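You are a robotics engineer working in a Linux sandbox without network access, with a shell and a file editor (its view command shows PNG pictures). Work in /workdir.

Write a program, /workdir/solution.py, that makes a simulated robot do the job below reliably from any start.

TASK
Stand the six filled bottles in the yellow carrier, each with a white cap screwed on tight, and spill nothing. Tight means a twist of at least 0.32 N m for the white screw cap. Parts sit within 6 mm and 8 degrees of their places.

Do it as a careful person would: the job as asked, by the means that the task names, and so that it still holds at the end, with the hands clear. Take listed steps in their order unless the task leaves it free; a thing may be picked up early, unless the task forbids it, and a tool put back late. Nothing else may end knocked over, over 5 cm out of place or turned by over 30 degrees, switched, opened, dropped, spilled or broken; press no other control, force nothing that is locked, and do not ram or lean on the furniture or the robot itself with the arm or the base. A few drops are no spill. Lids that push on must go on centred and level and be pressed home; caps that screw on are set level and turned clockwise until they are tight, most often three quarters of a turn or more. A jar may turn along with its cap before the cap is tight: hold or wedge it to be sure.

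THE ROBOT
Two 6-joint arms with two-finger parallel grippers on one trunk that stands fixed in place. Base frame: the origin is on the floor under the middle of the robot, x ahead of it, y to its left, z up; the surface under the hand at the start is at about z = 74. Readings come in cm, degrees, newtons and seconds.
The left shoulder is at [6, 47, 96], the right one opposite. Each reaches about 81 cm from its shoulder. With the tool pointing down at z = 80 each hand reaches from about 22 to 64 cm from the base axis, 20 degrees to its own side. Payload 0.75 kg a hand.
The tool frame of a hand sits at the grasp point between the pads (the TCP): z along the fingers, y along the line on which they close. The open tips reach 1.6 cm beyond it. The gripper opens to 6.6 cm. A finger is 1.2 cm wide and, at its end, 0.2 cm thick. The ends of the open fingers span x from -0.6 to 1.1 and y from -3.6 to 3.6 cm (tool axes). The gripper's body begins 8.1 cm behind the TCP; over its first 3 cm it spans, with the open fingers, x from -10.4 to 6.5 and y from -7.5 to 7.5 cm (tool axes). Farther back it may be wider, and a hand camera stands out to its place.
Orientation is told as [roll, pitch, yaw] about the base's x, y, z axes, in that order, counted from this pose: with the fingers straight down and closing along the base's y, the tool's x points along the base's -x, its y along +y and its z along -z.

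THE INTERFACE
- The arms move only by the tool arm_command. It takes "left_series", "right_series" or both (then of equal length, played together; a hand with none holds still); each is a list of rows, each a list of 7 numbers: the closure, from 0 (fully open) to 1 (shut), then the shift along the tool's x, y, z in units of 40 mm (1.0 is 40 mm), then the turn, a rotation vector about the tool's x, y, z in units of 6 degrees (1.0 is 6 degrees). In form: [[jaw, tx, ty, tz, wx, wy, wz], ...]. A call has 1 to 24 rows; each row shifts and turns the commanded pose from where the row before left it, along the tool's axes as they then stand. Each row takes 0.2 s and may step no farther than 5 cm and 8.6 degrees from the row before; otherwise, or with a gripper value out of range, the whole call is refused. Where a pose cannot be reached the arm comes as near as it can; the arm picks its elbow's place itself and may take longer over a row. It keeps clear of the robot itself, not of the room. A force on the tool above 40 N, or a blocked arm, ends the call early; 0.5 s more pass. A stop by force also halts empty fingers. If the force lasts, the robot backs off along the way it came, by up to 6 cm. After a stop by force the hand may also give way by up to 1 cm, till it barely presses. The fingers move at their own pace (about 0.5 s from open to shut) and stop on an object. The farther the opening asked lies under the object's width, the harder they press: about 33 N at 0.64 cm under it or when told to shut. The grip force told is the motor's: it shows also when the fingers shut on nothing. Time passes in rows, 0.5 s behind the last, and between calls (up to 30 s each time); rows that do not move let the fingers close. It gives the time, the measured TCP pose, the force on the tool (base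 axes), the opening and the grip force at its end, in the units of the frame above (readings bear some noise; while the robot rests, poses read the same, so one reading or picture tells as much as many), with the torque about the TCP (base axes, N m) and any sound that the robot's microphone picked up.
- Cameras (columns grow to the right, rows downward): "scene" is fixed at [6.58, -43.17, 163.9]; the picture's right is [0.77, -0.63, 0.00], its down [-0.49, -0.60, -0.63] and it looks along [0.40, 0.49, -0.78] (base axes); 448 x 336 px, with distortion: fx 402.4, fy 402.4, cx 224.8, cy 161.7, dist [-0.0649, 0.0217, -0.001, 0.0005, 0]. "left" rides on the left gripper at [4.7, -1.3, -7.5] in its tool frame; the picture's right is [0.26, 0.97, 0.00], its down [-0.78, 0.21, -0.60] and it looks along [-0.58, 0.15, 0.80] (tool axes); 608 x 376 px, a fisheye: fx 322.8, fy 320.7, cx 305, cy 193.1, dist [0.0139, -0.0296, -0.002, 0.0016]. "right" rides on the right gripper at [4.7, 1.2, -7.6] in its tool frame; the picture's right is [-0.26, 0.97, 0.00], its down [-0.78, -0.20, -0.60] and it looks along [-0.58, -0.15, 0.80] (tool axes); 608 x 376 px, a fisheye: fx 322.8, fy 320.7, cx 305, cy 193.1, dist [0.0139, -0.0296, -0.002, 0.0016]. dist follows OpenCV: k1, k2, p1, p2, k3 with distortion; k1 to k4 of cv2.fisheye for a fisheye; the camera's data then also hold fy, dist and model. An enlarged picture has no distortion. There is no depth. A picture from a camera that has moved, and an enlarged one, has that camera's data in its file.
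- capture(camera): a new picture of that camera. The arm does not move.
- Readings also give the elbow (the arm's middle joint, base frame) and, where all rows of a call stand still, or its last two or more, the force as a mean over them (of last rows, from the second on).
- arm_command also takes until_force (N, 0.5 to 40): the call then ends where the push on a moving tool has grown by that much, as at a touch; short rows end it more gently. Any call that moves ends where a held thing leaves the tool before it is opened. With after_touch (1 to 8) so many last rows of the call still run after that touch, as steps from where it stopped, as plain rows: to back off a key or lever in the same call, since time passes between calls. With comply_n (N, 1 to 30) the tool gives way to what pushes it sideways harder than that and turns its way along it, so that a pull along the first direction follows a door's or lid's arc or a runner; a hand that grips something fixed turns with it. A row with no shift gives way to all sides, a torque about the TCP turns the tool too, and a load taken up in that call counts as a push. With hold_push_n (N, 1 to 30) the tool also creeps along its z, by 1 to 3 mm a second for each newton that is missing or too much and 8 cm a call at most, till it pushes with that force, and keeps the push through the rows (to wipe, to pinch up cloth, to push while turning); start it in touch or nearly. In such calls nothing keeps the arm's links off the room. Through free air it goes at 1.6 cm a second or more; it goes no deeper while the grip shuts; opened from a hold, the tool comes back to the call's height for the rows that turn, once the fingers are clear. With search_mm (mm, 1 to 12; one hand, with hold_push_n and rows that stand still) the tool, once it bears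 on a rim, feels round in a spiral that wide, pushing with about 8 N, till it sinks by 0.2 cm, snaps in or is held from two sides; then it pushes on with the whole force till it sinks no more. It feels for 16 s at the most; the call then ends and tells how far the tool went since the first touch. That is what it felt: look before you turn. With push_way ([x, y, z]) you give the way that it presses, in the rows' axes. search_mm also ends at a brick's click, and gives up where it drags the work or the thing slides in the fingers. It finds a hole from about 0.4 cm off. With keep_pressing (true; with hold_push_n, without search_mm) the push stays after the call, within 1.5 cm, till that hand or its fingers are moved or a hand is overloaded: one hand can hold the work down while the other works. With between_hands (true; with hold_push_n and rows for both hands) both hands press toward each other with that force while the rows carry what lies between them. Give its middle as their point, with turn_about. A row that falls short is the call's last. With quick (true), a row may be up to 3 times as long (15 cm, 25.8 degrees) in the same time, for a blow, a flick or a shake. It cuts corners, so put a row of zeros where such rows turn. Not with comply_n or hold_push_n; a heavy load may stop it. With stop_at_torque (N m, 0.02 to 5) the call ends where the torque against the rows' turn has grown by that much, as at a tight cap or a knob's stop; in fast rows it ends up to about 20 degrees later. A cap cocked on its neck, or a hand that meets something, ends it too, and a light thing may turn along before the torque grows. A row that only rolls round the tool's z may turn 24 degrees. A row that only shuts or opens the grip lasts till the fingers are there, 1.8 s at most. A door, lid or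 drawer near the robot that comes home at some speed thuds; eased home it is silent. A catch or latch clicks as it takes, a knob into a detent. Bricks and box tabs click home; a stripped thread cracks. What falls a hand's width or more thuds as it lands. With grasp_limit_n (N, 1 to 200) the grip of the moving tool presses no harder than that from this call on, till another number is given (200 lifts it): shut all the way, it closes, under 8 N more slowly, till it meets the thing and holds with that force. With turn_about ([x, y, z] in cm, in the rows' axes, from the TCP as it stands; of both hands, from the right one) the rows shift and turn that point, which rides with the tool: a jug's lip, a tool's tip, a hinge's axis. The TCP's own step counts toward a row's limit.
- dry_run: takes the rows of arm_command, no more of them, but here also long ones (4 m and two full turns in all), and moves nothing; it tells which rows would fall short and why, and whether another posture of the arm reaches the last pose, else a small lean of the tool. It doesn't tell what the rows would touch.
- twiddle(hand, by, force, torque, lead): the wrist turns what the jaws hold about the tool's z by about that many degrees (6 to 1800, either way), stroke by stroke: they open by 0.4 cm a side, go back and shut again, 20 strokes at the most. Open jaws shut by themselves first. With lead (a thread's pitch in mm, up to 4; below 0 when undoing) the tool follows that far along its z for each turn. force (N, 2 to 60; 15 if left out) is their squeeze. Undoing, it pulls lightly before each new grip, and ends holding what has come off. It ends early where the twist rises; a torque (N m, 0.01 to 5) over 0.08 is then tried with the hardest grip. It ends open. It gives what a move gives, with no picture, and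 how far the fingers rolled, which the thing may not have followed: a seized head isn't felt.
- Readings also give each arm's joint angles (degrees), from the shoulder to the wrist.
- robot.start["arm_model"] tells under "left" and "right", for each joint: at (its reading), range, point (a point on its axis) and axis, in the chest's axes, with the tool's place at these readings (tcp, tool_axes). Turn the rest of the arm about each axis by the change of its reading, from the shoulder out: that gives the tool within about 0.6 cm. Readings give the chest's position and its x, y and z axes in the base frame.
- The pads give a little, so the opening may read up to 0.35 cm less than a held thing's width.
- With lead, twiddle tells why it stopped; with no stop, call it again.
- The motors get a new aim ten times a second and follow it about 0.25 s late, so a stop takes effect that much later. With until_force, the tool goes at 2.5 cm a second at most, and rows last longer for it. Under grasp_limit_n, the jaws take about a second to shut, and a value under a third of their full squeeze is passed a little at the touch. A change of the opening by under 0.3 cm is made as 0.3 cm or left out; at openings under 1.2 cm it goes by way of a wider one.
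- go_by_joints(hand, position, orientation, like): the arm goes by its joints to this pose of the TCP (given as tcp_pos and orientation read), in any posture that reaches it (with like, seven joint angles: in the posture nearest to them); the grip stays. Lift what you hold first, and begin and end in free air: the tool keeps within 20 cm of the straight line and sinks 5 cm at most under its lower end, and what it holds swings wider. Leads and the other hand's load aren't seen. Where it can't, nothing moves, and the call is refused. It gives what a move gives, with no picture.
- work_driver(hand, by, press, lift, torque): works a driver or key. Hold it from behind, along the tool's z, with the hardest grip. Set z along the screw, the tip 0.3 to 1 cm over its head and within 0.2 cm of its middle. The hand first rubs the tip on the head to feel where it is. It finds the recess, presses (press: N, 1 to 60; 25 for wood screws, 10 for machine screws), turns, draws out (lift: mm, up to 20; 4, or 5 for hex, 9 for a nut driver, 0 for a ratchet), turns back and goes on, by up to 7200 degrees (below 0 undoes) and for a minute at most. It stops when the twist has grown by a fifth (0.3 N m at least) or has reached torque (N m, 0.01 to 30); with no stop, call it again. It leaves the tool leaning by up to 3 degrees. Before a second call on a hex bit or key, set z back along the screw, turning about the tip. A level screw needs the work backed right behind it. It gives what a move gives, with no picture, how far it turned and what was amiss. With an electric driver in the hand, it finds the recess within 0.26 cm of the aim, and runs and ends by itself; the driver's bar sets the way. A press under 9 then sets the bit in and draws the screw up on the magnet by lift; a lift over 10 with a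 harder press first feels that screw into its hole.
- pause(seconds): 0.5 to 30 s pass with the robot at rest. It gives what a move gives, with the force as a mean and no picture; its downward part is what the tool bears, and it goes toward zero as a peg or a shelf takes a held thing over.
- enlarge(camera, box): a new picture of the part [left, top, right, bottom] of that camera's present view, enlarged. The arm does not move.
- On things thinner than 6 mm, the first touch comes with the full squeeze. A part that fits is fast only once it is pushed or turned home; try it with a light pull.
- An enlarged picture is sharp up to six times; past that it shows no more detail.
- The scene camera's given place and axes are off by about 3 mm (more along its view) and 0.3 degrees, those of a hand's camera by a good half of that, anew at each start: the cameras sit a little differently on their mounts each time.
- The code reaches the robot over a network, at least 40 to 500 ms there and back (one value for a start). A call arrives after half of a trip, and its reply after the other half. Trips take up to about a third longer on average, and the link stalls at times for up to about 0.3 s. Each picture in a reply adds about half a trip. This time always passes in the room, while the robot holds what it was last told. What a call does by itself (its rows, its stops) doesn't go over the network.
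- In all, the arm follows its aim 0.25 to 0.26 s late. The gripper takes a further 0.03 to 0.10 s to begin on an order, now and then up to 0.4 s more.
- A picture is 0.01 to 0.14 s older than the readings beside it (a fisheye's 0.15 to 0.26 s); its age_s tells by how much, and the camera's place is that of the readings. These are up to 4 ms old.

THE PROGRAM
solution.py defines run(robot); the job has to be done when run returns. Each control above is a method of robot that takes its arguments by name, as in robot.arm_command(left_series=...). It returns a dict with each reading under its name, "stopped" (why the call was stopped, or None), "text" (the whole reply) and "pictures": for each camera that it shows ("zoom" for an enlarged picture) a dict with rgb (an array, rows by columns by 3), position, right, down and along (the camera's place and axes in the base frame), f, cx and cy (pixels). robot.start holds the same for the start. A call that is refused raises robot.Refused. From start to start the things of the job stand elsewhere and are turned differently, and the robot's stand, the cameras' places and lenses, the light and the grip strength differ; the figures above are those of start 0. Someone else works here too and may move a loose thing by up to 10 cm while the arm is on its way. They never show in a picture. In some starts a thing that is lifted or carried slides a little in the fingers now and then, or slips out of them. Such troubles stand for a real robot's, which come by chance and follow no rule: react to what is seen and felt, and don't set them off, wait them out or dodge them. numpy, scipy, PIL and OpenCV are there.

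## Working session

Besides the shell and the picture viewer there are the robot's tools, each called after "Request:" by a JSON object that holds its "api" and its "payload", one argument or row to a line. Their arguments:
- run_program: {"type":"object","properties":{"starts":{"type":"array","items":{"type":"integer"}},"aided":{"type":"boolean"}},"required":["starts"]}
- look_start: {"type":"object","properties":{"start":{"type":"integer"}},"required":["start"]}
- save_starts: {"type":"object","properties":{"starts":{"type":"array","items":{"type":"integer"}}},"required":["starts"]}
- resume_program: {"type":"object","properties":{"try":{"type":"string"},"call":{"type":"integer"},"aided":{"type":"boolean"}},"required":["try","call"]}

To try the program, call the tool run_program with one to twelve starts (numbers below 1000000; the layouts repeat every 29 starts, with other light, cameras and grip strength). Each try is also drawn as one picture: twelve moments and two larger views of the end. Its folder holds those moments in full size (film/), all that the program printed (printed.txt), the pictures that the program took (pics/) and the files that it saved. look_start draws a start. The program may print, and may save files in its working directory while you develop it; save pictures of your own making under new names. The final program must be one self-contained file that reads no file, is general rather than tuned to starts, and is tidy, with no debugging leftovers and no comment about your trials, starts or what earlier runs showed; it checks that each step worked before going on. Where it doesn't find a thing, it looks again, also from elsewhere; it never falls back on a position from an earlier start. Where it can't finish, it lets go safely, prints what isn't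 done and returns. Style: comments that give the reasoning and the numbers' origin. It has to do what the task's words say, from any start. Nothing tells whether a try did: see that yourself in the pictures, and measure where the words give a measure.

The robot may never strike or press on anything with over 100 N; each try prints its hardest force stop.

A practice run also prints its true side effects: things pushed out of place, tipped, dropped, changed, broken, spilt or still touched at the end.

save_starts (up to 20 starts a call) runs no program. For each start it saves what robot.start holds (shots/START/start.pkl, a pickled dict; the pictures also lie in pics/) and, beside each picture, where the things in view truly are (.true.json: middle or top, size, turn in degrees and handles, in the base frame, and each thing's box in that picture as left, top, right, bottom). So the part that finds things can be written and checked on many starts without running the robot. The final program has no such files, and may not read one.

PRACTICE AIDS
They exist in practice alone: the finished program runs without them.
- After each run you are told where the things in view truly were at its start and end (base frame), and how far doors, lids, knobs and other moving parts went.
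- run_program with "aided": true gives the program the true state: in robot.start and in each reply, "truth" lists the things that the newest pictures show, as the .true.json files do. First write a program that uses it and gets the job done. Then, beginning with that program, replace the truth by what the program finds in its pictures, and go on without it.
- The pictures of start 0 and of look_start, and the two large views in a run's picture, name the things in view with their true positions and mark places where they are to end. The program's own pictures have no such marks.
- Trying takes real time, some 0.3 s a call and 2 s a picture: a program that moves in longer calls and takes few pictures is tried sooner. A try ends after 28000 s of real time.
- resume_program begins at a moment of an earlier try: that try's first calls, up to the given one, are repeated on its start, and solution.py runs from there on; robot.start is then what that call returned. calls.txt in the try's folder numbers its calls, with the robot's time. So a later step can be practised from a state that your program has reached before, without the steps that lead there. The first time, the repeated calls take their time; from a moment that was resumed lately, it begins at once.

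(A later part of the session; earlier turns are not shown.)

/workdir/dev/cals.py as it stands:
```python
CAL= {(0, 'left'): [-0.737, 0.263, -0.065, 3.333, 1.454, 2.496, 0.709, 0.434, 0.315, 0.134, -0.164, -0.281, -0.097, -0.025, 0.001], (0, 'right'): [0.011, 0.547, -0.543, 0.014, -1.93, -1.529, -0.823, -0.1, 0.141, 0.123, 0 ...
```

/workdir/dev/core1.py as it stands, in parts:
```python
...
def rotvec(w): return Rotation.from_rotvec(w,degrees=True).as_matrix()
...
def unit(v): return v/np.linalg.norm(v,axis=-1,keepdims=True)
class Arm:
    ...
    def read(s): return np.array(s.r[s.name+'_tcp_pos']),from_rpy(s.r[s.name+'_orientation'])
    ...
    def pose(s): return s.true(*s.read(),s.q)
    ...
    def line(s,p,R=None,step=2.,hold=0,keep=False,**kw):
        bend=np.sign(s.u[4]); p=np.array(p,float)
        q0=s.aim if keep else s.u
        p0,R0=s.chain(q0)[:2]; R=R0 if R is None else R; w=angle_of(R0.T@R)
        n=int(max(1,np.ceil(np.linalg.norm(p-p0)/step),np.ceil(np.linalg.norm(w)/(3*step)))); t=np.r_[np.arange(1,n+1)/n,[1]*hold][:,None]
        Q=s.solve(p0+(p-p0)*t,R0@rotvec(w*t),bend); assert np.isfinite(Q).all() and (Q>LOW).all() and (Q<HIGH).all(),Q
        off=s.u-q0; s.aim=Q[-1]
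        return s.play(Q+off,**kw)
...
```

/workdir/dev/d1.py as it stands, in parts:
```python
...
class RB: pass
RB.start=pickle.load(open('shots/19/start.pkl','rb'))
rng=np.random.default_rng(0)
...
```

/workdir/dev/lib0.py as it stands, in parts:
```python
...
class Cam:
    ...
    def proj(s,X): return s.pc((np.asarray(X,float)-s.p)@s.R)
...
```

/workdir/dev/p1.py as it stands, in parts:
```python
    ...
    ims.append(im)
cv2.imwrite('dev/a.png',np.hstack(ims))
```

Request:
{"api": "run_program", "payload": {
  "starts": [1,2,3,4,5,7,8,10,13,22],
  "aided": true
}}

```text
start 1: the program ran to its end; ended at 196 s after 168 calls; force stops 0; side effects: none; picture: runs/011_start1/film.png
truly, at the start (base frame, cm): filled bottle middle [61.9, 15.5, 86.7], turned -132.0 degrees; filled bottle middle [57.6, 33.5, 85.7], turned 105.0 degrees; filled bottle middle [49.6, 16.0, 86.7], turned -90.0 degrees; filled bottle middle [59.6, -21.5, 86.7], turned -90.0 degrees; filled bottle middle [56.6, -31.0, 86.7], turned -90.0 degrees; filled bottle middle [46.2, -25.0, 86.7], turned 116.0 degrees; white screw cap middle [34.4, 12.4, 75.7], turned -165.0 degrees; white screw cap middle [43.8, 7.3, 75.7], turned -117.0 degrees; white screw cap middle [34.7, 3.3, 75.7], turned 123.0 degrees; white screw cap middle [36.3, 18.4, 75.7], turned 69.0 degrees; white screw cap middle [36.5, -3.7, 75.7], turned -91.0 degrees; white screw cap middle [43.1, -13.5, 75.7], turned -103.0 degrees; grey work board middle [49.1, -4.0, 74.5], turned -90.0 degrees; bottle carrier middle [54.6, -4.0, 79.6], turned -90.0 degrees; blue water sample middle [49.6, -39.5, 75.4], turned -178.0 degrees
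truly, at the end (base frame, cm): filled bottle middle [61.9, 15.5, 86.7], turned -132.0 degrees; filled bottle middle [57.6, 33.5, 85.7], turned 105.0 degrees; filled bottle middle [49.6, 16.0, 86.7], turned -90.0 degrees; filled bottle middle [59.6, -21.5, 86.7], turned -90.0 degrees; filled bottle middle [56.6, -31.0, 86.7], turned -90.0 degrees; filled bottle middle [46.2, -25.0, 86.7], turned 116.0 degrees; white screw cap middle [34.4, 12.4, 75.7], turned -165.0 degrees; white screw cap middle [43.8, 7.3, 75.7], turned -117.0 degrees; white screw cap middle [34.7, 3.3, 75.7], turned 123.0 degrees; white screw cap middle [36.3, 18.4, 75.7], turned 69.0 degrees; white screw cap middle [36.5, -3.7, 75.7], turned -91.0 degrees; white screw cap middle [43.1, -13.5, 75.7], turned -103.0 degrees
truly, parts that move: brown sample box left front ear turns from 90 (shut) to 0 (open) degrees: -0 at the start, -0 to -0 on the way, -0 at the end; brown sample box left side turns from 90 (shut) to 0 (open) degrees: 0 at the start, 0 to 0 on the way, 0 at the end; brown sample box left back ear turns from 90 (shut) to 0 (open) degrees: 0 at the start, 0 to 0 on the way, 0 at the end
(22, -18, 126) [ 56.13   1.77  61.98  -9.05 113.44  54.91]
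(30, -44, 126) [ 11.14 -11.18  76.95   2.93 109.26 -42.17]
(32, -12, 121) [ 48.64  20.28  46.49  -6.39 112.77  70.15]
(22, -18, 126) [ 56.38   3.79  59.65  -6.84 112.52  40.65]
(30, -44, 126) [ 10.99 -13.53  78.79   7.08 106.3  -51.91]
(32, -12, 121) [ 47.8   24.86  39.83  -1.42 114.8   52.94]

start 2: the program ran to its end; ended at 196 s after 167 calls; force stops 0; side effects: none; picture: runs/011_start2/film.png
truly, at the start (base frame, cm): filled bottle middle [54.6, 8.5, 86.7], turned -90.0 degrees; filled bottle middle [59.2, 21.3, 86.7], turned -41.0 degrees; filled bottle middle [43.0, 15.0, 86.7], turned -118.0 degrees; filled bottle middle [57.2, -26.6, 86.7], turned 116.0 degrees; filled bottle middle [51.6, -36.0, 86.7], turned -90.0 degrees; filled bottle middle [36.1, -35.9, 86.7], turned -169.0 degrees; white screw cap middle [32.3, 10.3, 75.7], turned -90.0 degrees; white screw cap middle [38.8, 0.9, 75.7], turned -90.0 degrees; white screw cap middle [29.9, -27.7, 75.7], turned 99.0 degrees; white screw cap middle [30.7, 1.9, 75.7], turned -26.0 degrees; white screw cap middle [47.2, -27.7, 75.7], turned 151.0 degrees; white screw cap middle [38.8, -9.0, 75.7], turned 60.0 degrees; bottle carrier middle [49.6, -9.0, 79.6], turned -90.0 degrees; grey work board middle [44.1, -9.0, 74.5], turned -90.0 degrees; blue water sample middle [44.6, -44.5, 75.4], turned -178.0 degrees
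truly, at the end (base frame, cm): filled bottle middle [54.6, 8.5, 86.7], turned -90.0 degrees; filled bottle middle [59.2, 21.3, 86.7], turned -41.0 degrees; filled bottle middle [43.0, 15.0, 86.7], turned -118.0 degrees; filled bottle middle [57.2, -26.6, 86.7], turned 116.0 degrees; filled bottle middle [51.6, -36.0, 86.7], turned -90.0 degrees; filled bottle middle [36.1, -35.9, 86.7], turned -169.0 degrees; white screw cap middle [32.3, 10.3, 75.7], turned -90.0 degrees; white screw cap middle [38.8, 0.9, 75.7], turned -90.0 degrees; white screw cap middle [29.9, -27.7, 75.7], turned 99.0 degrees; white screw cap middle [30.7, 1.9, 75.7], turned -26.0 degrees; white screw cap middle [47.2, -27.7, 75.7], turned 151.0 degrees; white screw cap middle [38.8, -9.0, 75.7], turned 60.0 degrees
truly, parts that move: brown sample box left front ear turns from 90 (shut) to 0 (open) degrees: -0 at the start, -0 to -0 on the way, -0 at the end; brown sample box left back ear turns from 90 (shut) to 0 (open) degrees: 0 at the start, 0 to 0 on the way, 0 at the end; brown sample box left side turns from 90 (shut) to 0 (open) degrees: 0 at the start, 0 to 0 on the way, 0 at the end
(22, -18, 126) [ 55.07   0.14  64.35  -6.96 114.75  67.89]
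(30, -44, 126) [ 12.23  -8.91  75.86  -0.59 114.46 -40.47]
(32, -12, 121) [ 48.94  17.24  51.23  -6.54 112.85  87.36]
(22, -18, 126) [ 55.9    6.1   57.22  -2.38 114.67  30.45]
(30, -44, 126) [ 11.2  -14.52  79.62   9.68 107.11 -62.64]
(32, -12, 121) [ 46.77  30.39  31.84   5.9  121.23  43.24]

start 3: the program ran to its end; ended at 212 s after 168 calls; force stops 0; side effects: none; picture: runs/011_start3/film.png
truly, at the start (base frame, cm): filled bottle middle [51.5, 18.7, 86.7], turned -16.0 degrees; filled bottle middle [54.9, 29.1, 86.7], turned 155.0 degrees; filled bottle middle [32.6, 1.2, 86.7], turned -154.0 degrees; filled bottle middle [54.6, -16.5, 86.7], turned -90.0 degrees; filled bottle middle [51.6, -26.0, 86.7], turned -90.0 degrees; filled bottle middle [44.6, -19.0, 86.7], turned -90.0 degrees; white screw cap middle [30.9, 17.7, 75.7], turned 57.0 degrees; white screw cap middle [30.0, 26.8, 75.7], turned -56.0 degrees; white screw cap middle [30.4, -23.4, 75.7], turned -105.0 degrees; white screw cap middle [32.4, 10.6, 75.7], turned -11.0 degrees; white screw cap middle [29.3, -17.8, 75.7], turned -169.0 degrees; white screw cap middle [34.1, -11.9, 75.7], turned -126.0 degrees; grey work board middle [44.1, 1.0, 74.5], turned -90.0 degrees; bottle carrier middle [49.6, 1.0, 79.6], turned -90.0 degrees; blue water sample middle [44.7, -34.5, 75.4], turned -178.0 degrees; brown sample box left front ear middle [35.9, -43.2, 74.1], turned to -0.0 degrees (shut 90.0, open 0.0)
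truly, at the end (base frame, cm): filled bottle middle [51.5, 18.7, 86.7], turned -16.0 degrees; filled bottle middle [54.9, 29.1, 86.7], turned 155.0 degrees; filled bottle middle [32.6, 1.2, 86.7], turned -154.0 degrees; filled bottle middle [54.6, -16.5, 86.7], turned -90.0 degrees; filled bottle middle [51.6, -26.0, 86.7], turned -90.0 degrees; filled bottle middle [44.6, -19.0, 86.7], turned -90.0 degrees; white screw cap middle [30.9, 17.7, 75.7], turned 57.0 degrees; white screw cap middle [30.0, 26.8, 75.7], turned -56.0 degrees; white screw cap middle [30.4, -23.4, 75.7], turned -105.0 degrees; white screw cap middle [32.4, 10.6, 75.7], turned -11.0 degrees; white screw cap middle [29.3, -17.8, 75.7], turned -169.0 degrees; white screw cap middle [34.1, -11.9, 75.7], turned -126.0 degrees
truly, parts that move: brown sample box left front ear turns from 90 (shut) to 0 (open) degrees: -0 at the start, -0 to -0 on the way, -0 at the end; brown sample box left side turns from 90 (shut) to 0 (open) degrees: 0 at the start, 0 to 0 on the way, 0 at the end; brown sample box left back ear turns from 90 (shut) to 0 (open) degrees: 0 at the start, 0 to 0 on the way, 0 at the end; brown sample box left lid wing turns from 90 (shut) to 0 (open) degrees: 0 at the start, 0 to 0 on the way, 0 at the end
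(22, -18, 126) [ 54.55   3.34  60.86  -2.94 114.53  48.05]
(30, -44, 126) [ 12.68 -12.44  78.28   4.16 109.68 -55.29]
(32, -12, 121) [ 46.45  20.52  47.5    2.34 112.28  68.79]
(22, -18, 126) [ 54.45   2.68  61.64  -3.38 114.41  52.45]
(30, -44, 126) [ 12.96 -11.85  77.91   2.92 110.57 -52.82]
(32, -12, 121) [ 46.81  19.38  49.03   0.76 111.59  73.67]

start 4: the program ran to its end; ended at 198 s after 168 calls; force stops 0; side effects: none; picture: runs/011_start4/film.png
truly, at the start (base frame, cm): filled bottle middle [59.6, 3.5, 86.7], turned -90.0 degrees; filled bottle middle [59.3, 12.5, 86.7], turned -63.0 degrees; filled bottle middle [45.3, 4.9, 86.7], turned 167.0 degrees; filled bottle middle [52.8, -32.1, 86.7], turned 15.0 degrees; filled bottle middle [56.6, -41.0, 86.7], turned -90.0 degrees; filled bottle middle [43.5, -40.5, 86.7], turned -105.0 degrees; white screw cap middle [42.7, -4.8, 75.7], turned -128.0 degrees; white screw cap middle [35.8, -3.5, 75.7], turned -19.0 degrees; white screw cap middle [36.2, 12.7, 75.7], turned -32.0 degrees; white screw cap middle [41.1, -26.8, 75.7], turned -65.0 degrees; white screw cap middle [34.5, -34.3, 75.7], turned 180.0 degrees; white screw cap middle [43.0, -33.1, 75.7], turned 16.0 degrees; bottle carrier middle [54.6, -14.0, 79.6], turned -90.0 degrees; grey work board middle [49.1, -14.0, 74.5], turned -90.0 degrees; blue water sample middle [49.6, -49.5, 75.4], turned -178.0 degrees; brown sample box left front ear middle [40.9, -58.2, 74.1], turned to -0.0 degrees (shut 90.0, open 0.0)
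truly, at the end (base frame, cm): filled bottle middle [59.6, 3.5, 86.7], turned -90.0 degrees; filled bottle middle [59.3, 12.5, 86.7], turned -63.0 degrees; filled bottle middle [45.3, 4.9, 86.7], turned 167.0 degrees; filled bottle middle [52.8, -32.1, 86.7], turned 15.0 degrees; filled bottle middle [56.6, -41.0, 86.7], turned -90.0 degrees; filled bottle middle [43.5, -40.5, 86.7], turned -105.0 degrees; white screw cap middle [42.7, -4.8, 75.7], turned -128.0 degrees; white screw cap middle [35.8, -3.5, 75.7], turned -19.0 degrees; white screw cap middle [36.2, 12.7, 75.7], turned -32.0 degrees; white screw cap middle [41.1, -26.8, 75.7], turned -65.0 degrees; white screw cap middle [34.5, -34.3, 75.7], turned 180.0 degrees; white screw cap middle [43.0, -33.1, 75.7], turned 16.0 degrees
truly, parts that move: brown sample box left front ear turns from 90 (shut) to 0 (open) degrees: -0 at the start, -0 to -0 on the way, -0 at the end; brown sample box left side turns from 90 (shut) to 0 (open) degrees: 0 at the start, 0 to 0 on the way, 0 at the end
(22, -18, 126) [ 56.61   0.88  63.03 -11.13 114.42  63.19]
(30, -44, 126) [ 10.57  -9.88  76.15   0.94 111.11 -34.04]
(32, -12, 121) [ 49.7   19.38  47.59 -10.12 113.85  78.  ]
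(22, -18, 126) [ 57.77   5.27  57.59  -5.9  110.45  22.97]
(30, -44, 126) [  9.14 -15.53  80.25  13.45 103.87 -60.79]
(32, -12, 121) [ 49.27  34.69  22.76  -0.05 122.46  25.13]

start 5: the program crashed; ended at 0 s after 0 calls; force stops 0; side effects: none; picture: runs/011_start5/film.png
truly, at the start (base frame, cm): filled bottle middle [56.3, 6.7, 86.7], turned 93.0 degrees; filled bottle middle [54.1, 26.9, 85.7], turned -161.0 degrees; filled bottle middle [46.7, 3.2, 86.7], turned 178.0 degrees; filled bottle middle [54.6, -31.5, 86.7], turned -90.0 degrees; filled bottle middle [34.3, -39.4, 86.7], turned 9.0 degrees; filled bottle middle [45.6, -35.1, 86.7], turned 77.0 degrees; white screw cap middle [36.1, 8.6, 75.7], turned 26.0 degrees; white screw cap middle [33.8, -9.5, 75.7], turned -4.0 degrees; white screw cap middle [44.8, 11.7, 75.7], turned -63.0 degrees; white screw cap middle [29.9, -29.6, 75.7], turned 161.0 degrees; white screw cap middle [56.1, -40.3, 75.7], turned -143.0 degrees; white screw cap middle [35.3, -20.9, 75.7], turned -92.0 degrees; bottle carrier middle [49.6, -14.0, 79.6], turned -90.0 degrees; grey work board middle [44.1, -14.0, 74.5], turned -90.0 degrees; blue water sample middle [44.6, -49.5, 75.4], turned -178.0 degrees
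truly, at the end (base frame, cm): filled bottle middle [56.3, 6.7, 86.7], turned 93.0 degrees; filled bottle middle [54.1, 26.9, 85.7], turned -161.0 degrees; filled bottle middle [46.7, 3.2, 86.7], turned 178.0 degrees; filled bottle middle [54.6, -31.5, 86.7], turned -90.0 degrees; filled bottle middle [34.3, -39.4, 86.7], turned 9.0 degrees; filled bottle middle [45.6, -35.1, 86.7], turned 77.0 degrees; white screw cap middle [36.1, 8.6, 75.7], turned 26.0 degrees; white screw cap middle [33.8, -9.5, 75.7], turned -4.0 degrees; white screw cap middle [44.8, 11.7, 75.7], turned -63.0 degrees; white screw cap middle [29.9, -29.6, 75.7], turned 161.0 degrees; white screw cap middle [56.1, -40.3, 75.7], turned -143.0 degrees; white screw cap middle [35.3, -20.9, 75.7], turned -92.0 degrees; bottle carrier middle [49.6, -14.0, 79.6], turned -90.0 degrees; grey work board middle [44.1, -14.0, 74.5], turned -90.0 degrees; blue water sample middle [44.6, -49.5, 75.4], turned -178.0 degrees
Traceback (most recent call last):
  File "solution.py", line 117, in run
    for A in (L,R): A.m=mount(robot,A); A.line(A.pose()[0]*[1,1,0]+[0,0,max(110,A.pose()[0][2])]); A.sync(A.u); A.qline(home)
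                                        ~~~~~~^^^^^^^^^^^^^^^^^^^^^^^^^^^^^^^^^^^^^^^^^^^^^^^^^^^
  File "solution.py", line 79, in line
    Q=s.solve(p0+(p-p0)*t,R0@rotvec(w*t),bend); assert np.isfinite(Q).all() and (Q>LOW).all() and (Q<HIGH).all(),Q
                                                       ^^^^^^^^^^^^^^^^^^^^^^^^^^^^^^^^^^^^^^^^^^^^^^^^^^^^^^^^^
AssertionError: [[ 55.    30.74  56.83   0.1   93.43  54.7 ]
 [ 55.    31.16  52.3    0.1   97.54  54.71]
 [ 54.99  32.08  46.9    0.1  102.02  54.72]
 [ 54.99  33.71  40.16   0.1  107.13  54.72]
 [ 54.99  36.71  30.78   0.11 113.51  54.73]
 [ 54.99    nan    nan    nan    nan    nan]]

start 7: the program ran to its end; ended at 216 s after 167 calls; force stops 0; side effects: none; picture: runs/011_start7/film.png
truly, at the start (base frame, cm): filled bottle middle [49.6, 13.5, 86.7], turned -90.0 degrees; filled bottle middle [53.3, 26.6, 86.7], turned 64.0 degrees; filled bottle middle [42.9, 22.2, 86.7], turned 95.0 degrees; filled bottle middle [45.7, -21.0, 86.7], turned 140.0 degrees; filled bottle middle [46.6, -31.0, 86.7], turned -90.0 degrees; filled bottle middle [36.3, -24.4, 86.7], turned 93.0 degrees; white screw cap middle [28.6, 15.5, 75.7], turned -54.0 degrees; white screw cap middle [36.0, 22.9, 75.7], turned -106.0 degrees; white screw cap middle [28.1, -18.9, 75.7], turned -135.0 degrees; white screw cap middle [53.9, -20.0, 75.7], turned 23.0 degrees; white screw cap middle [33.7, -12.5, 75.7], turned -63.0 degrees; white screw cap middle [26.7, -24.9, 75.7], turned -126.0 degrees; bottle carrier middle [44.6, -4.0, 79.6], turned -90.0 degrees; blue water sample middle [39.6, -39.5, 75.4], turned -178.0 degrees; grey work board middle [39.1, -4.0, 74.5], turned -90.0 degrees;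 brown sample box left side middle [39.9, -48.2, 74.1], turned to 0.0 degrees (shut 90.0, open 0.0)
truly, at the end (base frame, cm): filled bottle middle [49.6, 13.5, 86.7], turned -90.0 degrees; filled bottle middle [53.3, 26.6, 86.7], turned 64.0 degrees; filled bottle middle [42.9, 22.2, 86.7], turned 95.0 degrees; filled bottle middle [45.7, -21.0, 86.7], turned 140.0 degrees; filled bottle middle [46.6, -31.0, 86.7], turned -90.0 degrees; filled bottle middle [36.3, -24.4, 86.7], turned 93.0 degrees; white screw cap middle [28.6, 15.5, 75.7], turned -54.0 degrees; white screw cap middle [36.0, 22.9, 75.7], turned -106.0 degrees; white screw cap middle [28.1, -18.9, 75.7], turned -135.0 degrees; white screw cap middle [53.9, -20.0, 75.7], turned 23.0 degrees; white screw cap middle [33.7, -12.5, 75.7], turned -63.0 degrees; white screw cap middle [26.7, -24.9, 75.7], turned -126.0 degrees
truly, parts that move: brown sample box left side turns from 90 (shut) to 0 (open) degrees: 0 at the start, 0 to 0 on the way, 0 at the end; brown sample box left front ear turns from 90 (shut) to 0 (open) degrees: -0 at the start, -0 to -0 on the way, -0 at the end; brown sample box left back ear turns from 90 (shut) to 0 (open) degrees: 0 at the start, 0 to 0 on the way, 0 at the end; brown sample box left lid wing turns from 90 (shut) to 0 (open) degrees: 0 at the start, 0 to 0 on the way, 0 at the end
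(22, -18, 126) [ 52.72   0.94  64.45   0.62 114.76  63.95]
(30, -44, 126) [ 15.28 -11.09  78.04  -0.97 113.94 -58.01]
(32, -12, 121) [ 46.86  14.79  56.15   1.86 108.55  92.78]
(22, -18, 126) [ 53.15   5.24  59.43   2.67 116.86  42.59]
(30, -44, 126) [ 13.8  -13.39  79.2    5.06 110.61 -66.11]
(32, -12, 121) [ 44.3   19.22  51.24  10.52 110.33  72.23]

start 8: the program ran to its end; ended at 198 s after 168 calls; force stops 0; side effects: none; picture: runs/011_start8/film.png
truly, at the start (base frame, cm): filled bottle middle [54.6, 18.5, 86.7], turned -90.0 degrees; filled bottle middle [56.4, 38.7, 85.7], turned -31.0 degrees; filled bottle middle [43.1, 17.5, 86.7], turned 109.0 degrees; filled bottle middle [54.6, -16.5, 86.7], turned -90.0 degrees; filled bottle middle [54.8, -24.8, 86.7], turned 176.0 degrees; filled bottle middle [43.7, -21.5, 86.7], turned 129.0 degrees; white screw cap middle [37.9, 26.5, 75.7], turned 119.0 degrees; white screw cap middle [35.2, 18.1, 75.7], turned -111.0 degrees; white screw cap middle [44.8, 26.5, 75.7], turned 19.0 degrees; white screw cap middle [38.8, -3.7, 75.7], turned -177.0 degrees; white screw cap middle [30.2, -3.3, 75.7], turned -146.0 degrees; white screw cap middle [33.4, -19.2, 75.7], turned -163.0 degrees; grey work board middle [44.1, 1.0, 74.5], turned -90.0 degrees; bottle carrier middle [49.6, 1.0, 79.6], turned -90.0 degrees
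truly, at the end (base frame, cm): filled bottle middle [54.6, 18.5, 86.7], turned -90.0 degrees; filled bottle middle [56.4, 38.7, 85.7], turned -31.0 degrees; filled bottle middle [43.1, 17.5, 86.7], turned 109.0 degrees; filled bottle middle [54.6, -16.5, 86.7], turned -90.0 degrees; filled bottle middle [54.8, -24.8, 86.7], turned 176.0 degrees; filled bottle middle [43.7, -21.5, 86.7], turned 129.0 degrees; white screw cap middle [37.9, 26.5, 75.7], turned 119.0 degrees; white screw cap middle [35.2, 18.1, 75.7], turned -111.0 degrees; white screw cap middle [44.8, 26.5, 75.7], turned 19.0 degrees; white screw cap middle [38.8, -3.7, 75.7], turned -177.0 degrees; white screw cap middle [30.2, -3.3, 75.7], turned -146.0 degrees; white screw cap middle [33.4, -19.2, 75.7], turned -163.0 degrees
truly, parts that move: brown sample box left front ear turns from 90 (shut) to 0 (open) degrees: -0 at the start, -0 to -0 on the way, -0 at the end; brown sample box left side turns from 90 (shut) to 0 (open) degrees: 0 at the start, 0 to 0 on the way, 0 at the end; brown sample box left back ear turns from 90 (shut) to 0 (open) degrees: 0 at the start, 0 to 0 on the way, 0 at the end; brown sample box left lid wing turns from 90 (shut) to 0 (open) degrees: 0 at the start, 0 to 0 on the way, 0 at the end
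(22, -18, 126) [ 54.44   3.55  60.53  -2.86 114.64  47.98]
(30, -44, 126) [ 12.89 -12.35  78.12   4.12 109.81 -55.09]
(32, -12, 121) [ 46.33  20.72  47.16   2.42 112.4   68.71]
(22, -18, 126) [ 54.39   2.74  61.57  -3.35 114.4   52.4 ]
(30, -44, 126) [ 13.03 -11.79  77.85   2.94 110.61 -52.74]
(32, -12, 121) [ 46.75  19.4   48.99   0.78 111.57  73.63]

start 10: the program ran to its end; ended at 233 s after 168 calls; force stops 0; side effects: none; picture: runs/011_start10/film.png
truly, at the start (base frame, cm): filled bottle middle [59.6, 8.5, 86.7], turned -90.0 degrees; filled bottle middle [58.4, 20.4, 86.7], turned 163.0 degrees; filled bottle middle [48.6, 16.4, 86.7], turned -4.0 degrees; filled bottle middle [60.7, -24.8, 86.7], turned 92.0 degrees; filled bottle middle [59.4, -35.4, 86.7], turned -25.0 degrees; filled bottle middle [46.8, -34.7, 86.7], turned -38.0 degrees; white screw cap middle [35.2, 15.7, 75.7], turned -93.0 degrees; white screw cap middle [39.9, 13.0, 75.7], turned 85.0 degrees; white screw cap middle [53.8, -24.9, 75.7], turned 140.0 degrees; white screw cap middle [36.3, -15.2, 75.7], turned -67.0 degrees; white screw cap middle [40.7, 1.3, 75.7], turned 4.0 degrees; white screw cap middle [45.3, -26.5, 75.7], turned 84.0 degrees; grey work board middle [49.1, -9.0, 74.5], turned -90.0 degrees; bottle carrier middle [54.6, -9.0, 79.6], turned -90.0 degrees; blue water sample middle [49.6, -44.5, 75.4], turned -178.0 degrees
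truly, at the end (base frame, cm): filled bottle middle [59.6, 8.5, 86.7], turned -90.0 degrees; filled bottle middle [58.4, 20.4, 86.7], turned 163.0 degrees; filled bottle middle [48.6, 16.4, 86.7], turned -4.0 degrees; filled bottle middle [60.7, -24.8, 86.7], turned 92.0 degrees; filled bottle middle [59.4, -35.4, 86.7], turned -25.0 degrees; filled bottle middle [46.8, -34.7, 86.7], turned -38.0 degrees; white screw cap middle [35.2, 15.7, 75.7], turned -93.0 degrees; white screw cap middle [39.9, 13.0, 75.7], turned 85.0 degrees; white screw cap middle [53.8, -24.9, 75.7], turned 140.0 degrees; white screw cap middle [36.3, -15.2, 75.7], turned -67.0 degrees; white screw cap middle [40.7, 1.3, 75.7], turned 4.0 degrees; white screw cap middle [45.3, -26.5, 75.7], turned 84.0 degrees
truly, parts that move: brown sample box left front ear turns from 90 (shut) to 0 (open) degrees: -0 at the start, -0 to -0 on the way, -0 at the end; brown sample box left side turns from 90 (shut) to 0 (open) degrees: 0 at the start, 0 to 0 on the way, 0 at the end; brown sample box left back ear turns from 90 (shut) to 0 (open) degrees: 0 at the start, 0 to 0 on the way, 0 at the end
(22, -18, 126) [ 56.64   0.72  63.23 -11.19 114.44  63.13]
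(30, -44, 126) [ 10.4   -9.87  76.13   0.91 111.06 -34.29]
(32, -12, 121) [ 49.75  19.17  47.92 -10.15 113.81  77.99]
(22, -18, 126) [ 57.02   4.56  58.66  -6.11 111.63  31.65]
(30, -44, 126) [ 10.02 -14.7   79.69  10.27 104.99 -56.87]
(32, -12, 121) [ 48.23  29.    33.04   0.11 117.94  39.52]

start 13: the program ran to its end; ended at 222 s after 168 calls; force stops 0; side effects: none; picture: runs/011_start13/film.png
truly, at the start (base frame, cm): filled bottle middle [54.6, 18.5, 86.7], turned -90.0 degrees; filled bottle middle [54.1, 38.6, 85.7], turned 33.0 degrees; filled bottle middle [32.3, 27.9, 86.7], turned 49.0 degrees; filled bottle middle [54.6, -16.5, 86.7], turned -90.0 degrees; filled bottle middle [51.6, -26.0, 86.7], turned -90.0 degrees; filled bottle middle [44.6, -19.0, 86.7], turned -90.0 degrees; white screw cap middle [37.1, 18.7, 75.7], turned 83.0 degrees; white screw cap middle [42.7, 24.4, 75.7], turned -113.0 degrees; white screw cap middle [38.7, -2.4, 75.7], turned 144.0 degrees; white screw cap middle [35.7, -17.7, 75.7], turned -4.0 degrees; white screw cap middle [33.2, 12.8, 75.7], turned -156.0 degrees; white screw cap middle [33.4, -22.3, 75.7], turned 6.0 degrees; blue water sample middle [44.6, -34.5, 75.4], turned -178.0 degrees; bottle carrier middle [49.6, 1.0, 79.6], turned -90.0 degrees; grey work board middle [44.1, 1.0, 74.5], turned -90.0 degrees; brown sample box left front ear middle [35.9, -43.2, 74.1], turned to -0.0 degrees (shut 90.0, open 0.0)
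truly, at the end (base frame, cm): filled bottle middle [54.6, 18.5, 86.7], turned -90.0 degrees; filled bottle middle [54.1, 38.6, 85.7], turned 33.0 degrees; filled bottle middle [32.3, 27.9, 86.7], turned 49.0 degrees; filled bottle middle [54.6, -16.5, 86.7], turned -90.0 degrees; filled bottle middle [51.6, -26.0, 86.7], turned -90.0 degrees; filled bottle middle [44.6, -19.0, 86.7], turned -90.0 degrees; white screw cap middle [37.1, 18.7, 75.7], turned 83.0 degrees; white screw cap middle [42.7, 24.4, 75.7], turned -113.0 degrees; white screw cap middle [38.7, -2.4, 75.7], turned 144.0 degrees; white screw cap middle [35.7, -17.7, 75.7], turned -4.0 degrees; white screw cap middle [33.2, 12.8, 75.7], turned -156.0 degrees; white screw cap middle [33.4, -22.3, 75.7], turned 6.0 degrees
truly, parts that move: brown sample box left front ear turns from 90 (shut) to 0 (open) degrees: -0 at the start, -0 to -0 on the way, -0 at the end; brown sample box left side turns from 90 (shut) to 0 (open) degrees: 0 at the start, 0 to 0 on the way, 0 at the end; brown sample box left back ear turns from 90 (shut) to 0 (open) degrees: 0 at the start, 0 to 0 on the way, 0 at the end; brown sample box left lid wing turns from 90 (shut) to 0 (open) degrees: 0 at the start, 0 to 0 on the way, 0 at the end
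(22, -18, 126) [ 54.51   3.57  60.58  -2.93 114.54  47.94]
(30, -44, 126) [ 12.91 -12.46  78.3    4.17 109.68 -55.14]
(32, -12, 121) [ 46.38  20.79  47.12   2.35 112.37  68.65]
(22, -18, 126) [ 54.34   2.73  61.54  -3.35 114.41  52.43]
(30, -44, 126) [ 13.02 -11.71  77.74   2.96 110.65 -52.65]
(32, -12, 121) [ 46.72  19.36  49.03   0.77 111.56  73.68]

start 22: the program ran to its end; ended at 204 s after 168 calls; force stops 0; side effects: none; picture: runs/011_start22/film.png
truly, at the start (base frame, cm): filled bottle middle [54.6, 18.5, 86.7], turned -90.0 degrees; filled bottle middle [53.3, 38.0, 85.7], turned 12.0 degrees; filled bottle middle [43.7, 27.3, 86.7], turned -82.0 degrees; filled bottle middle [54.6, -16.5, 86.7], turned -90.0 degrees; filled bottle middle [51.6, -26.0, 86.7], turned -90.0 degrees; filled bottle middle [46.0, -17.0, 86.7], turned 110.0 degrees; white screw cap middle [35.9, 27.1, 75.7], turned 24.0 degrees; white screw cap middle [33.2, 9.2, 75.7], turned 84.0 degrees; white screw cap middle [29.8, 1.7, 75.7], turned -9.0 degrees; white screw cap middle [36.6, -14.6, 75.7], turned 83.0 degrees; white screw cap middle [31.8, -11.5, 75.7], turned -87.0 degrees; white screw cap middle [38.7, -7.6, 75.7], turned 25.0 degrees; bottle carrier middle [49.6, 1.0, 79.6], turned -90.0 degrees; grey work board middle [44.1, 1.0, 74.5], turned -90.0 degrees; blue water sample middle [44.6, -34.5, 75.4], turned -178.0 degrees; brown sample box left front ear middle [35.9, -43.2, 74.1], turned to -0.0 degrees (shut 90.0, open 0.0)
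truly, at the end (base frame, cm): filled bottle middle [54.6, 18.5, 86.7], turned -90.0 degrees; filled bottle middle [53.3, 38.0, 85.7], turned 12.0 degrees; filled bottle middle [43.7, 27.3, 86.7], turned -82.0 degrees; filled bottle middle [54.6, -16.5, 86.7], turned -90.0 degrees; filled bottle middle [51.6, -26.0, 86.7], turned -90.0 degrees; filled bottle middle [46.0, -17.0, 86.7], turned 110.0 degrees; white screw cap middle [35.9, 27.1, 75.7], turned 24.0 degrees; white screw cap middle [33.2, 9.2, 75.7], turned 84.0 degrees; white screw cap middle [29.8, 1.7, 75.7], turned -9.0 degrees; white screw cap middle [36.6, -14.6, 75.7], turned 83.0 degrees; white screw cap middle [31.8, -11.5, 75.7], turned -87.0 degrees; white screw cap middle [38.7, -7.6, 75.7], turned 25.0 degrees
truly, parts that move: brown sample box left front ear turns from 90 (shut) to 0 (open) degrees: -0 at the start, -0 to -0 on the way, -0 at the end; brown sample box left side turns from 90 (shut) to 0 (open) degrees: 0 at the start, 0 to 0 on the way, 0 at the end; brown sample box left back ear turns from 90 (shut) to 0 (open) degrees: 0 at the start, 0 to 0 on the way, 0 at the end; brown sample box left lid wing turns from 90 (shut) to 0 (open) degrees: 0 at the start, 0 to 0 on the way, 0 at the end
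(22, -18, 126) [ 54.54   3.39  60.76  -2.89 114.51  48.08]
(30, -44, 126) [ 12.71 -12.43  78.23   4.22 109.78 -55.22]
(32, -12, 121) [ 46.44  20.58  47.38   2.37 112.26  68.81]
(22, -18, 126) [ 54.49   2.67  61.68  -3.45 114.42  52.5 ]
(30, -44, 126) [ 12.93 -11.89  77.98   2.92 110.49 -52.8 ]
(32, -12, 121) [ 46.84  19.38  49.03   0.71 111.63  73.73]
```

```bash
cd /workdir; python3 - <<'EOF'
import pickle,numpy as np
import matplotlib; matplotlib.use('Agg'); import matplotlib.pyplot as plt
np.set_printoptions(precision=2,suppress=True,linewidth=190)
fig,ax=plt.subplots(6,4,figsize=(18,12))
for k,s in enumerate((1,3,7,10)):
    LOG,FR,st=pickle.load(open(f'runs/011_start{s}/log.pkl','rb'))
    for h in ('left','right'):
        E=np.array([f[2]-f[3] for f in FR if f[0]==h and f[1]=='id'])
        for j in range(6): ax[j,k].plot(E[:,j],'.-'); ax[j,k].grid(True)
plt.tight_layout(); plt.savefig('dev/a.png',dpi=80)
EOF
```

```text
Traceback (most recent call last):
  File "<stdin>", line 2, in <module>
ModuleNotFoundError: No module named 'matplotlib'
```

```bash
cd /workdir && python3 - <<'EOF'
import pickle,numpy as np,cv2
np.set_printoptions(precision=2,suppress=True,linewidth=190)
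im=np.full((6*170,4*420,3),255,np.uint8)
for k,s in enumerate((1,3,7,10)):
    LOG,FR,st=pickle.load(open(f'runs/011_start{s}/log.pkl','rb'))
    for h,col in (('left',(255,0,0)),('right',(0,0,255))):
        E=np.array([f[2]-f[3] for f in FR if f[0]==h and f[1]=='id'])
        for j in range(6):
            y0=j*170+85; sc=50 if j==1 else 100
            for g in (-.5,0,.5): cv2.line(im,(k*420,int(y0-g*sc)),(k*420+400,int(y0-g*sc)),(200,200,200) if g else (0,0,0))
            P=np.c_[k*420+np.arange(len(E))*7,y0-E[:,j]*sc].astype(np.int32)
            cv2.polylines(im,[P],False,col,1)
            for p in P: cv2.circle(im,tuple(int(v) for v in p),2,col,-1)
cv2.imwrite('dev/a.png',im)
LOG,FR,st=pickle.load(open(f'runs/011_start1/log.pkl','rb'))
for f in FR:
    if f[1]!='id' and f[0]=='right': print(f[2].round(),f[4],f[2]-f[3])
EOF
```

```text
[  88.   28.   64.  -65.   87. -126.] [ 1.  1. -1. -1. -1. -1.] [-0.02 -1.08  0.35 -0.43 -0.5   0.26]
[ 55. -29. 126. -46.  46. -74.] [-1. -1.  1.  1. -1.  1.] [ 0.13 -0.78 -0.03 -0.02  0.02  0.46]
[33. 25. 51. 14. 99.  0.] [-1.  1. -1.  1.  1.  1.] [-0.08 -0.11 -1.25  0.27  0.47  0.26]
[ 68.  20.  61. -16.  92.  50.] [ 1. -1.  1. -1. -1.  1.] [-0.13 -1.92  0.06 -0.23 -0.11  0.4 ]
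[ 73.  28.  48. -23.  84. 117.] [ 1.  1. -1. -1. -1.  1.] [ 0.13 -0.66 -0.4  -0.33 -0.19  0.32]
[ 39. -34. 133.  36.  22.  96.] [-1. -1.  1.  1. -1. -1.] [-0.35 -0.72 -0.48  0.27  0.32 -0.06]
[ -1.   6.  94.  57.  60. 135.] [-1.  1. -1.  1.  1.  1.] [ 0.08 -0.38 -0.88  0.72  0.12  0.39]
[ 56.   2.  62.  -9. 113.  55.] [ 1. -1. -1. -1.  1. -1.] [ 0.21 -1.23 -0.87 -0.29  0.37 -0.22]
[ 11. -11.  77.   3. 109. -42.] [-1. -1.  1.  1. -1. -1.] [-0.03 -1.   -0.02  0.06 -0.16 -0.12]
[ 49.  20.  46.  -6. 113.  70.] [ 1.  1. -1. -1.  1.  1.] [ 0.08 -0.35 -0.75 -0.02  0.11  0.21]
```

View /workdir/dev/a.png

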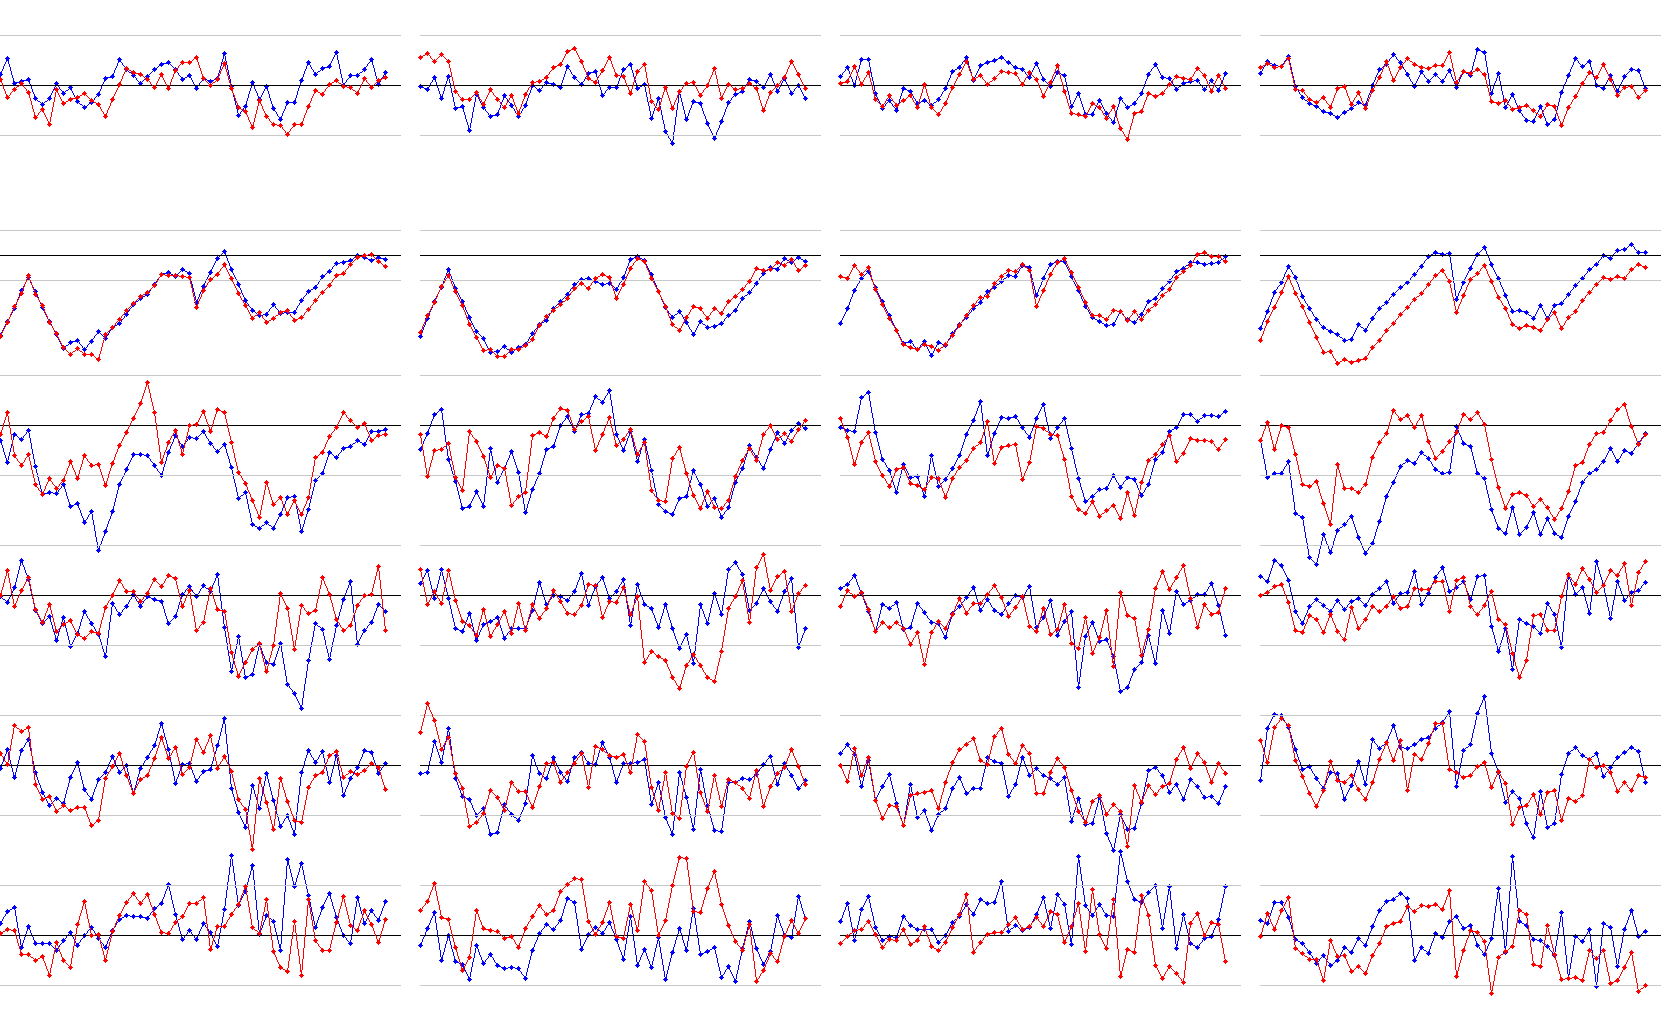

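```bash
cd /workdir && cat > dev/p3.py <<'EOF'
import sys; sys.path.insert(0,'dev')
from lib0 import *
from core1 import *
from cals import CAL
class RB: pass
RB.start=pickle.load(open('shots/19/start.pkl','rb'))
log=pickle.load(open('runs/010_start19/log.pkl','rb'))
PROF=np.array([(2.2,0),(2.9,.35),(3.2,1.2),(3.2,9.0),(3.15,10.5),(2.85,12),(2.65,13.3),(2.65,14.5),(2.9,16),(3.2,17.5),(3.22,18.3),(3.0,19.3),(2.4,20.3),(1.3,21.25),(1.28,21.7),(1.6,21.75),(1.6,21.85),(1.33,21.9),(1.33,23.4)])
ims=[]
for tag,b in (('far',(43.8,25.1,75)),('farz',(43.8,25.1,75)),('far',(58.5,38.6,74)),('side',(30.1,12.2,75)),('lifted',(58.5,38.6,74)),('cap',(34.4,24.8,75))):
    _,h,r,pic,_=[l for l in log if l[0]==tag][0]
    A=Arm(RB,h,CAL[19,h]); A.r=r; c=Cam(pic); p,R=A.read(); cp=R.T@(c.p-p); cR=R.T@c.R
    pt,Rt=A.pose(); c.p=pt+Rt@(cp+A.cal[9:12]); c.R=Rt@rotvec(A.cal[12:15])@cR
    b=np.array(b); v=unit((b-c.p)*[1,1,0]); s=np.cross(v,[0,0,1]); H,S=np.meshgrid(np.arange(25,-1.5,-1/36),np.arange(-4,4,1/36),indexing='ij')
    uv=c.proj(b+S[...,None]*s+H[...,None]*[0,0,1]).astype(np.float32); im=cv2.remap(c.rgb[:,:,::-1].copy(),uv[...,0],uv[...,1],cv2.INTER_CUBIC)
    im=np.clip(im*1.4,0,255).astype(np.uint8)
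    for k in range(0,25): cv2.line(im,(0,(25-k)*36),(8,(25-k)*36),(0,0,255)); cv2.putText(im,str(k),(8,(25-k)*36+4),0,.4,(0,0,255))
    for sg in (-1,1):
        for rr,hh in PROF: cv2.circle(im,(int(144+sg*rr*36),int((25-hh)*36)),2,(0,255,255),-1)
    ims.append(im); print(tag,c.p,np.linalg.norm((b-c.p)[:2]))
cv2.imwrite('dev/a.png',np.hstack(ims))
EOF
python3 dev/p3.py
```

```text
far [22.87 27.47 97.23] 21.065489054779743
farz [22.84 27.47 97.2 ] 21.08913396249366
far [22.87 27.47 97.23] 37.33095826207064
side [16.36  3.58 86.41] 16.225107322391384
lifted [ 34.34  25.68 101.36] 27.39376448733694
cap [21.85 16.53 99.59] 15.025903444526598
```

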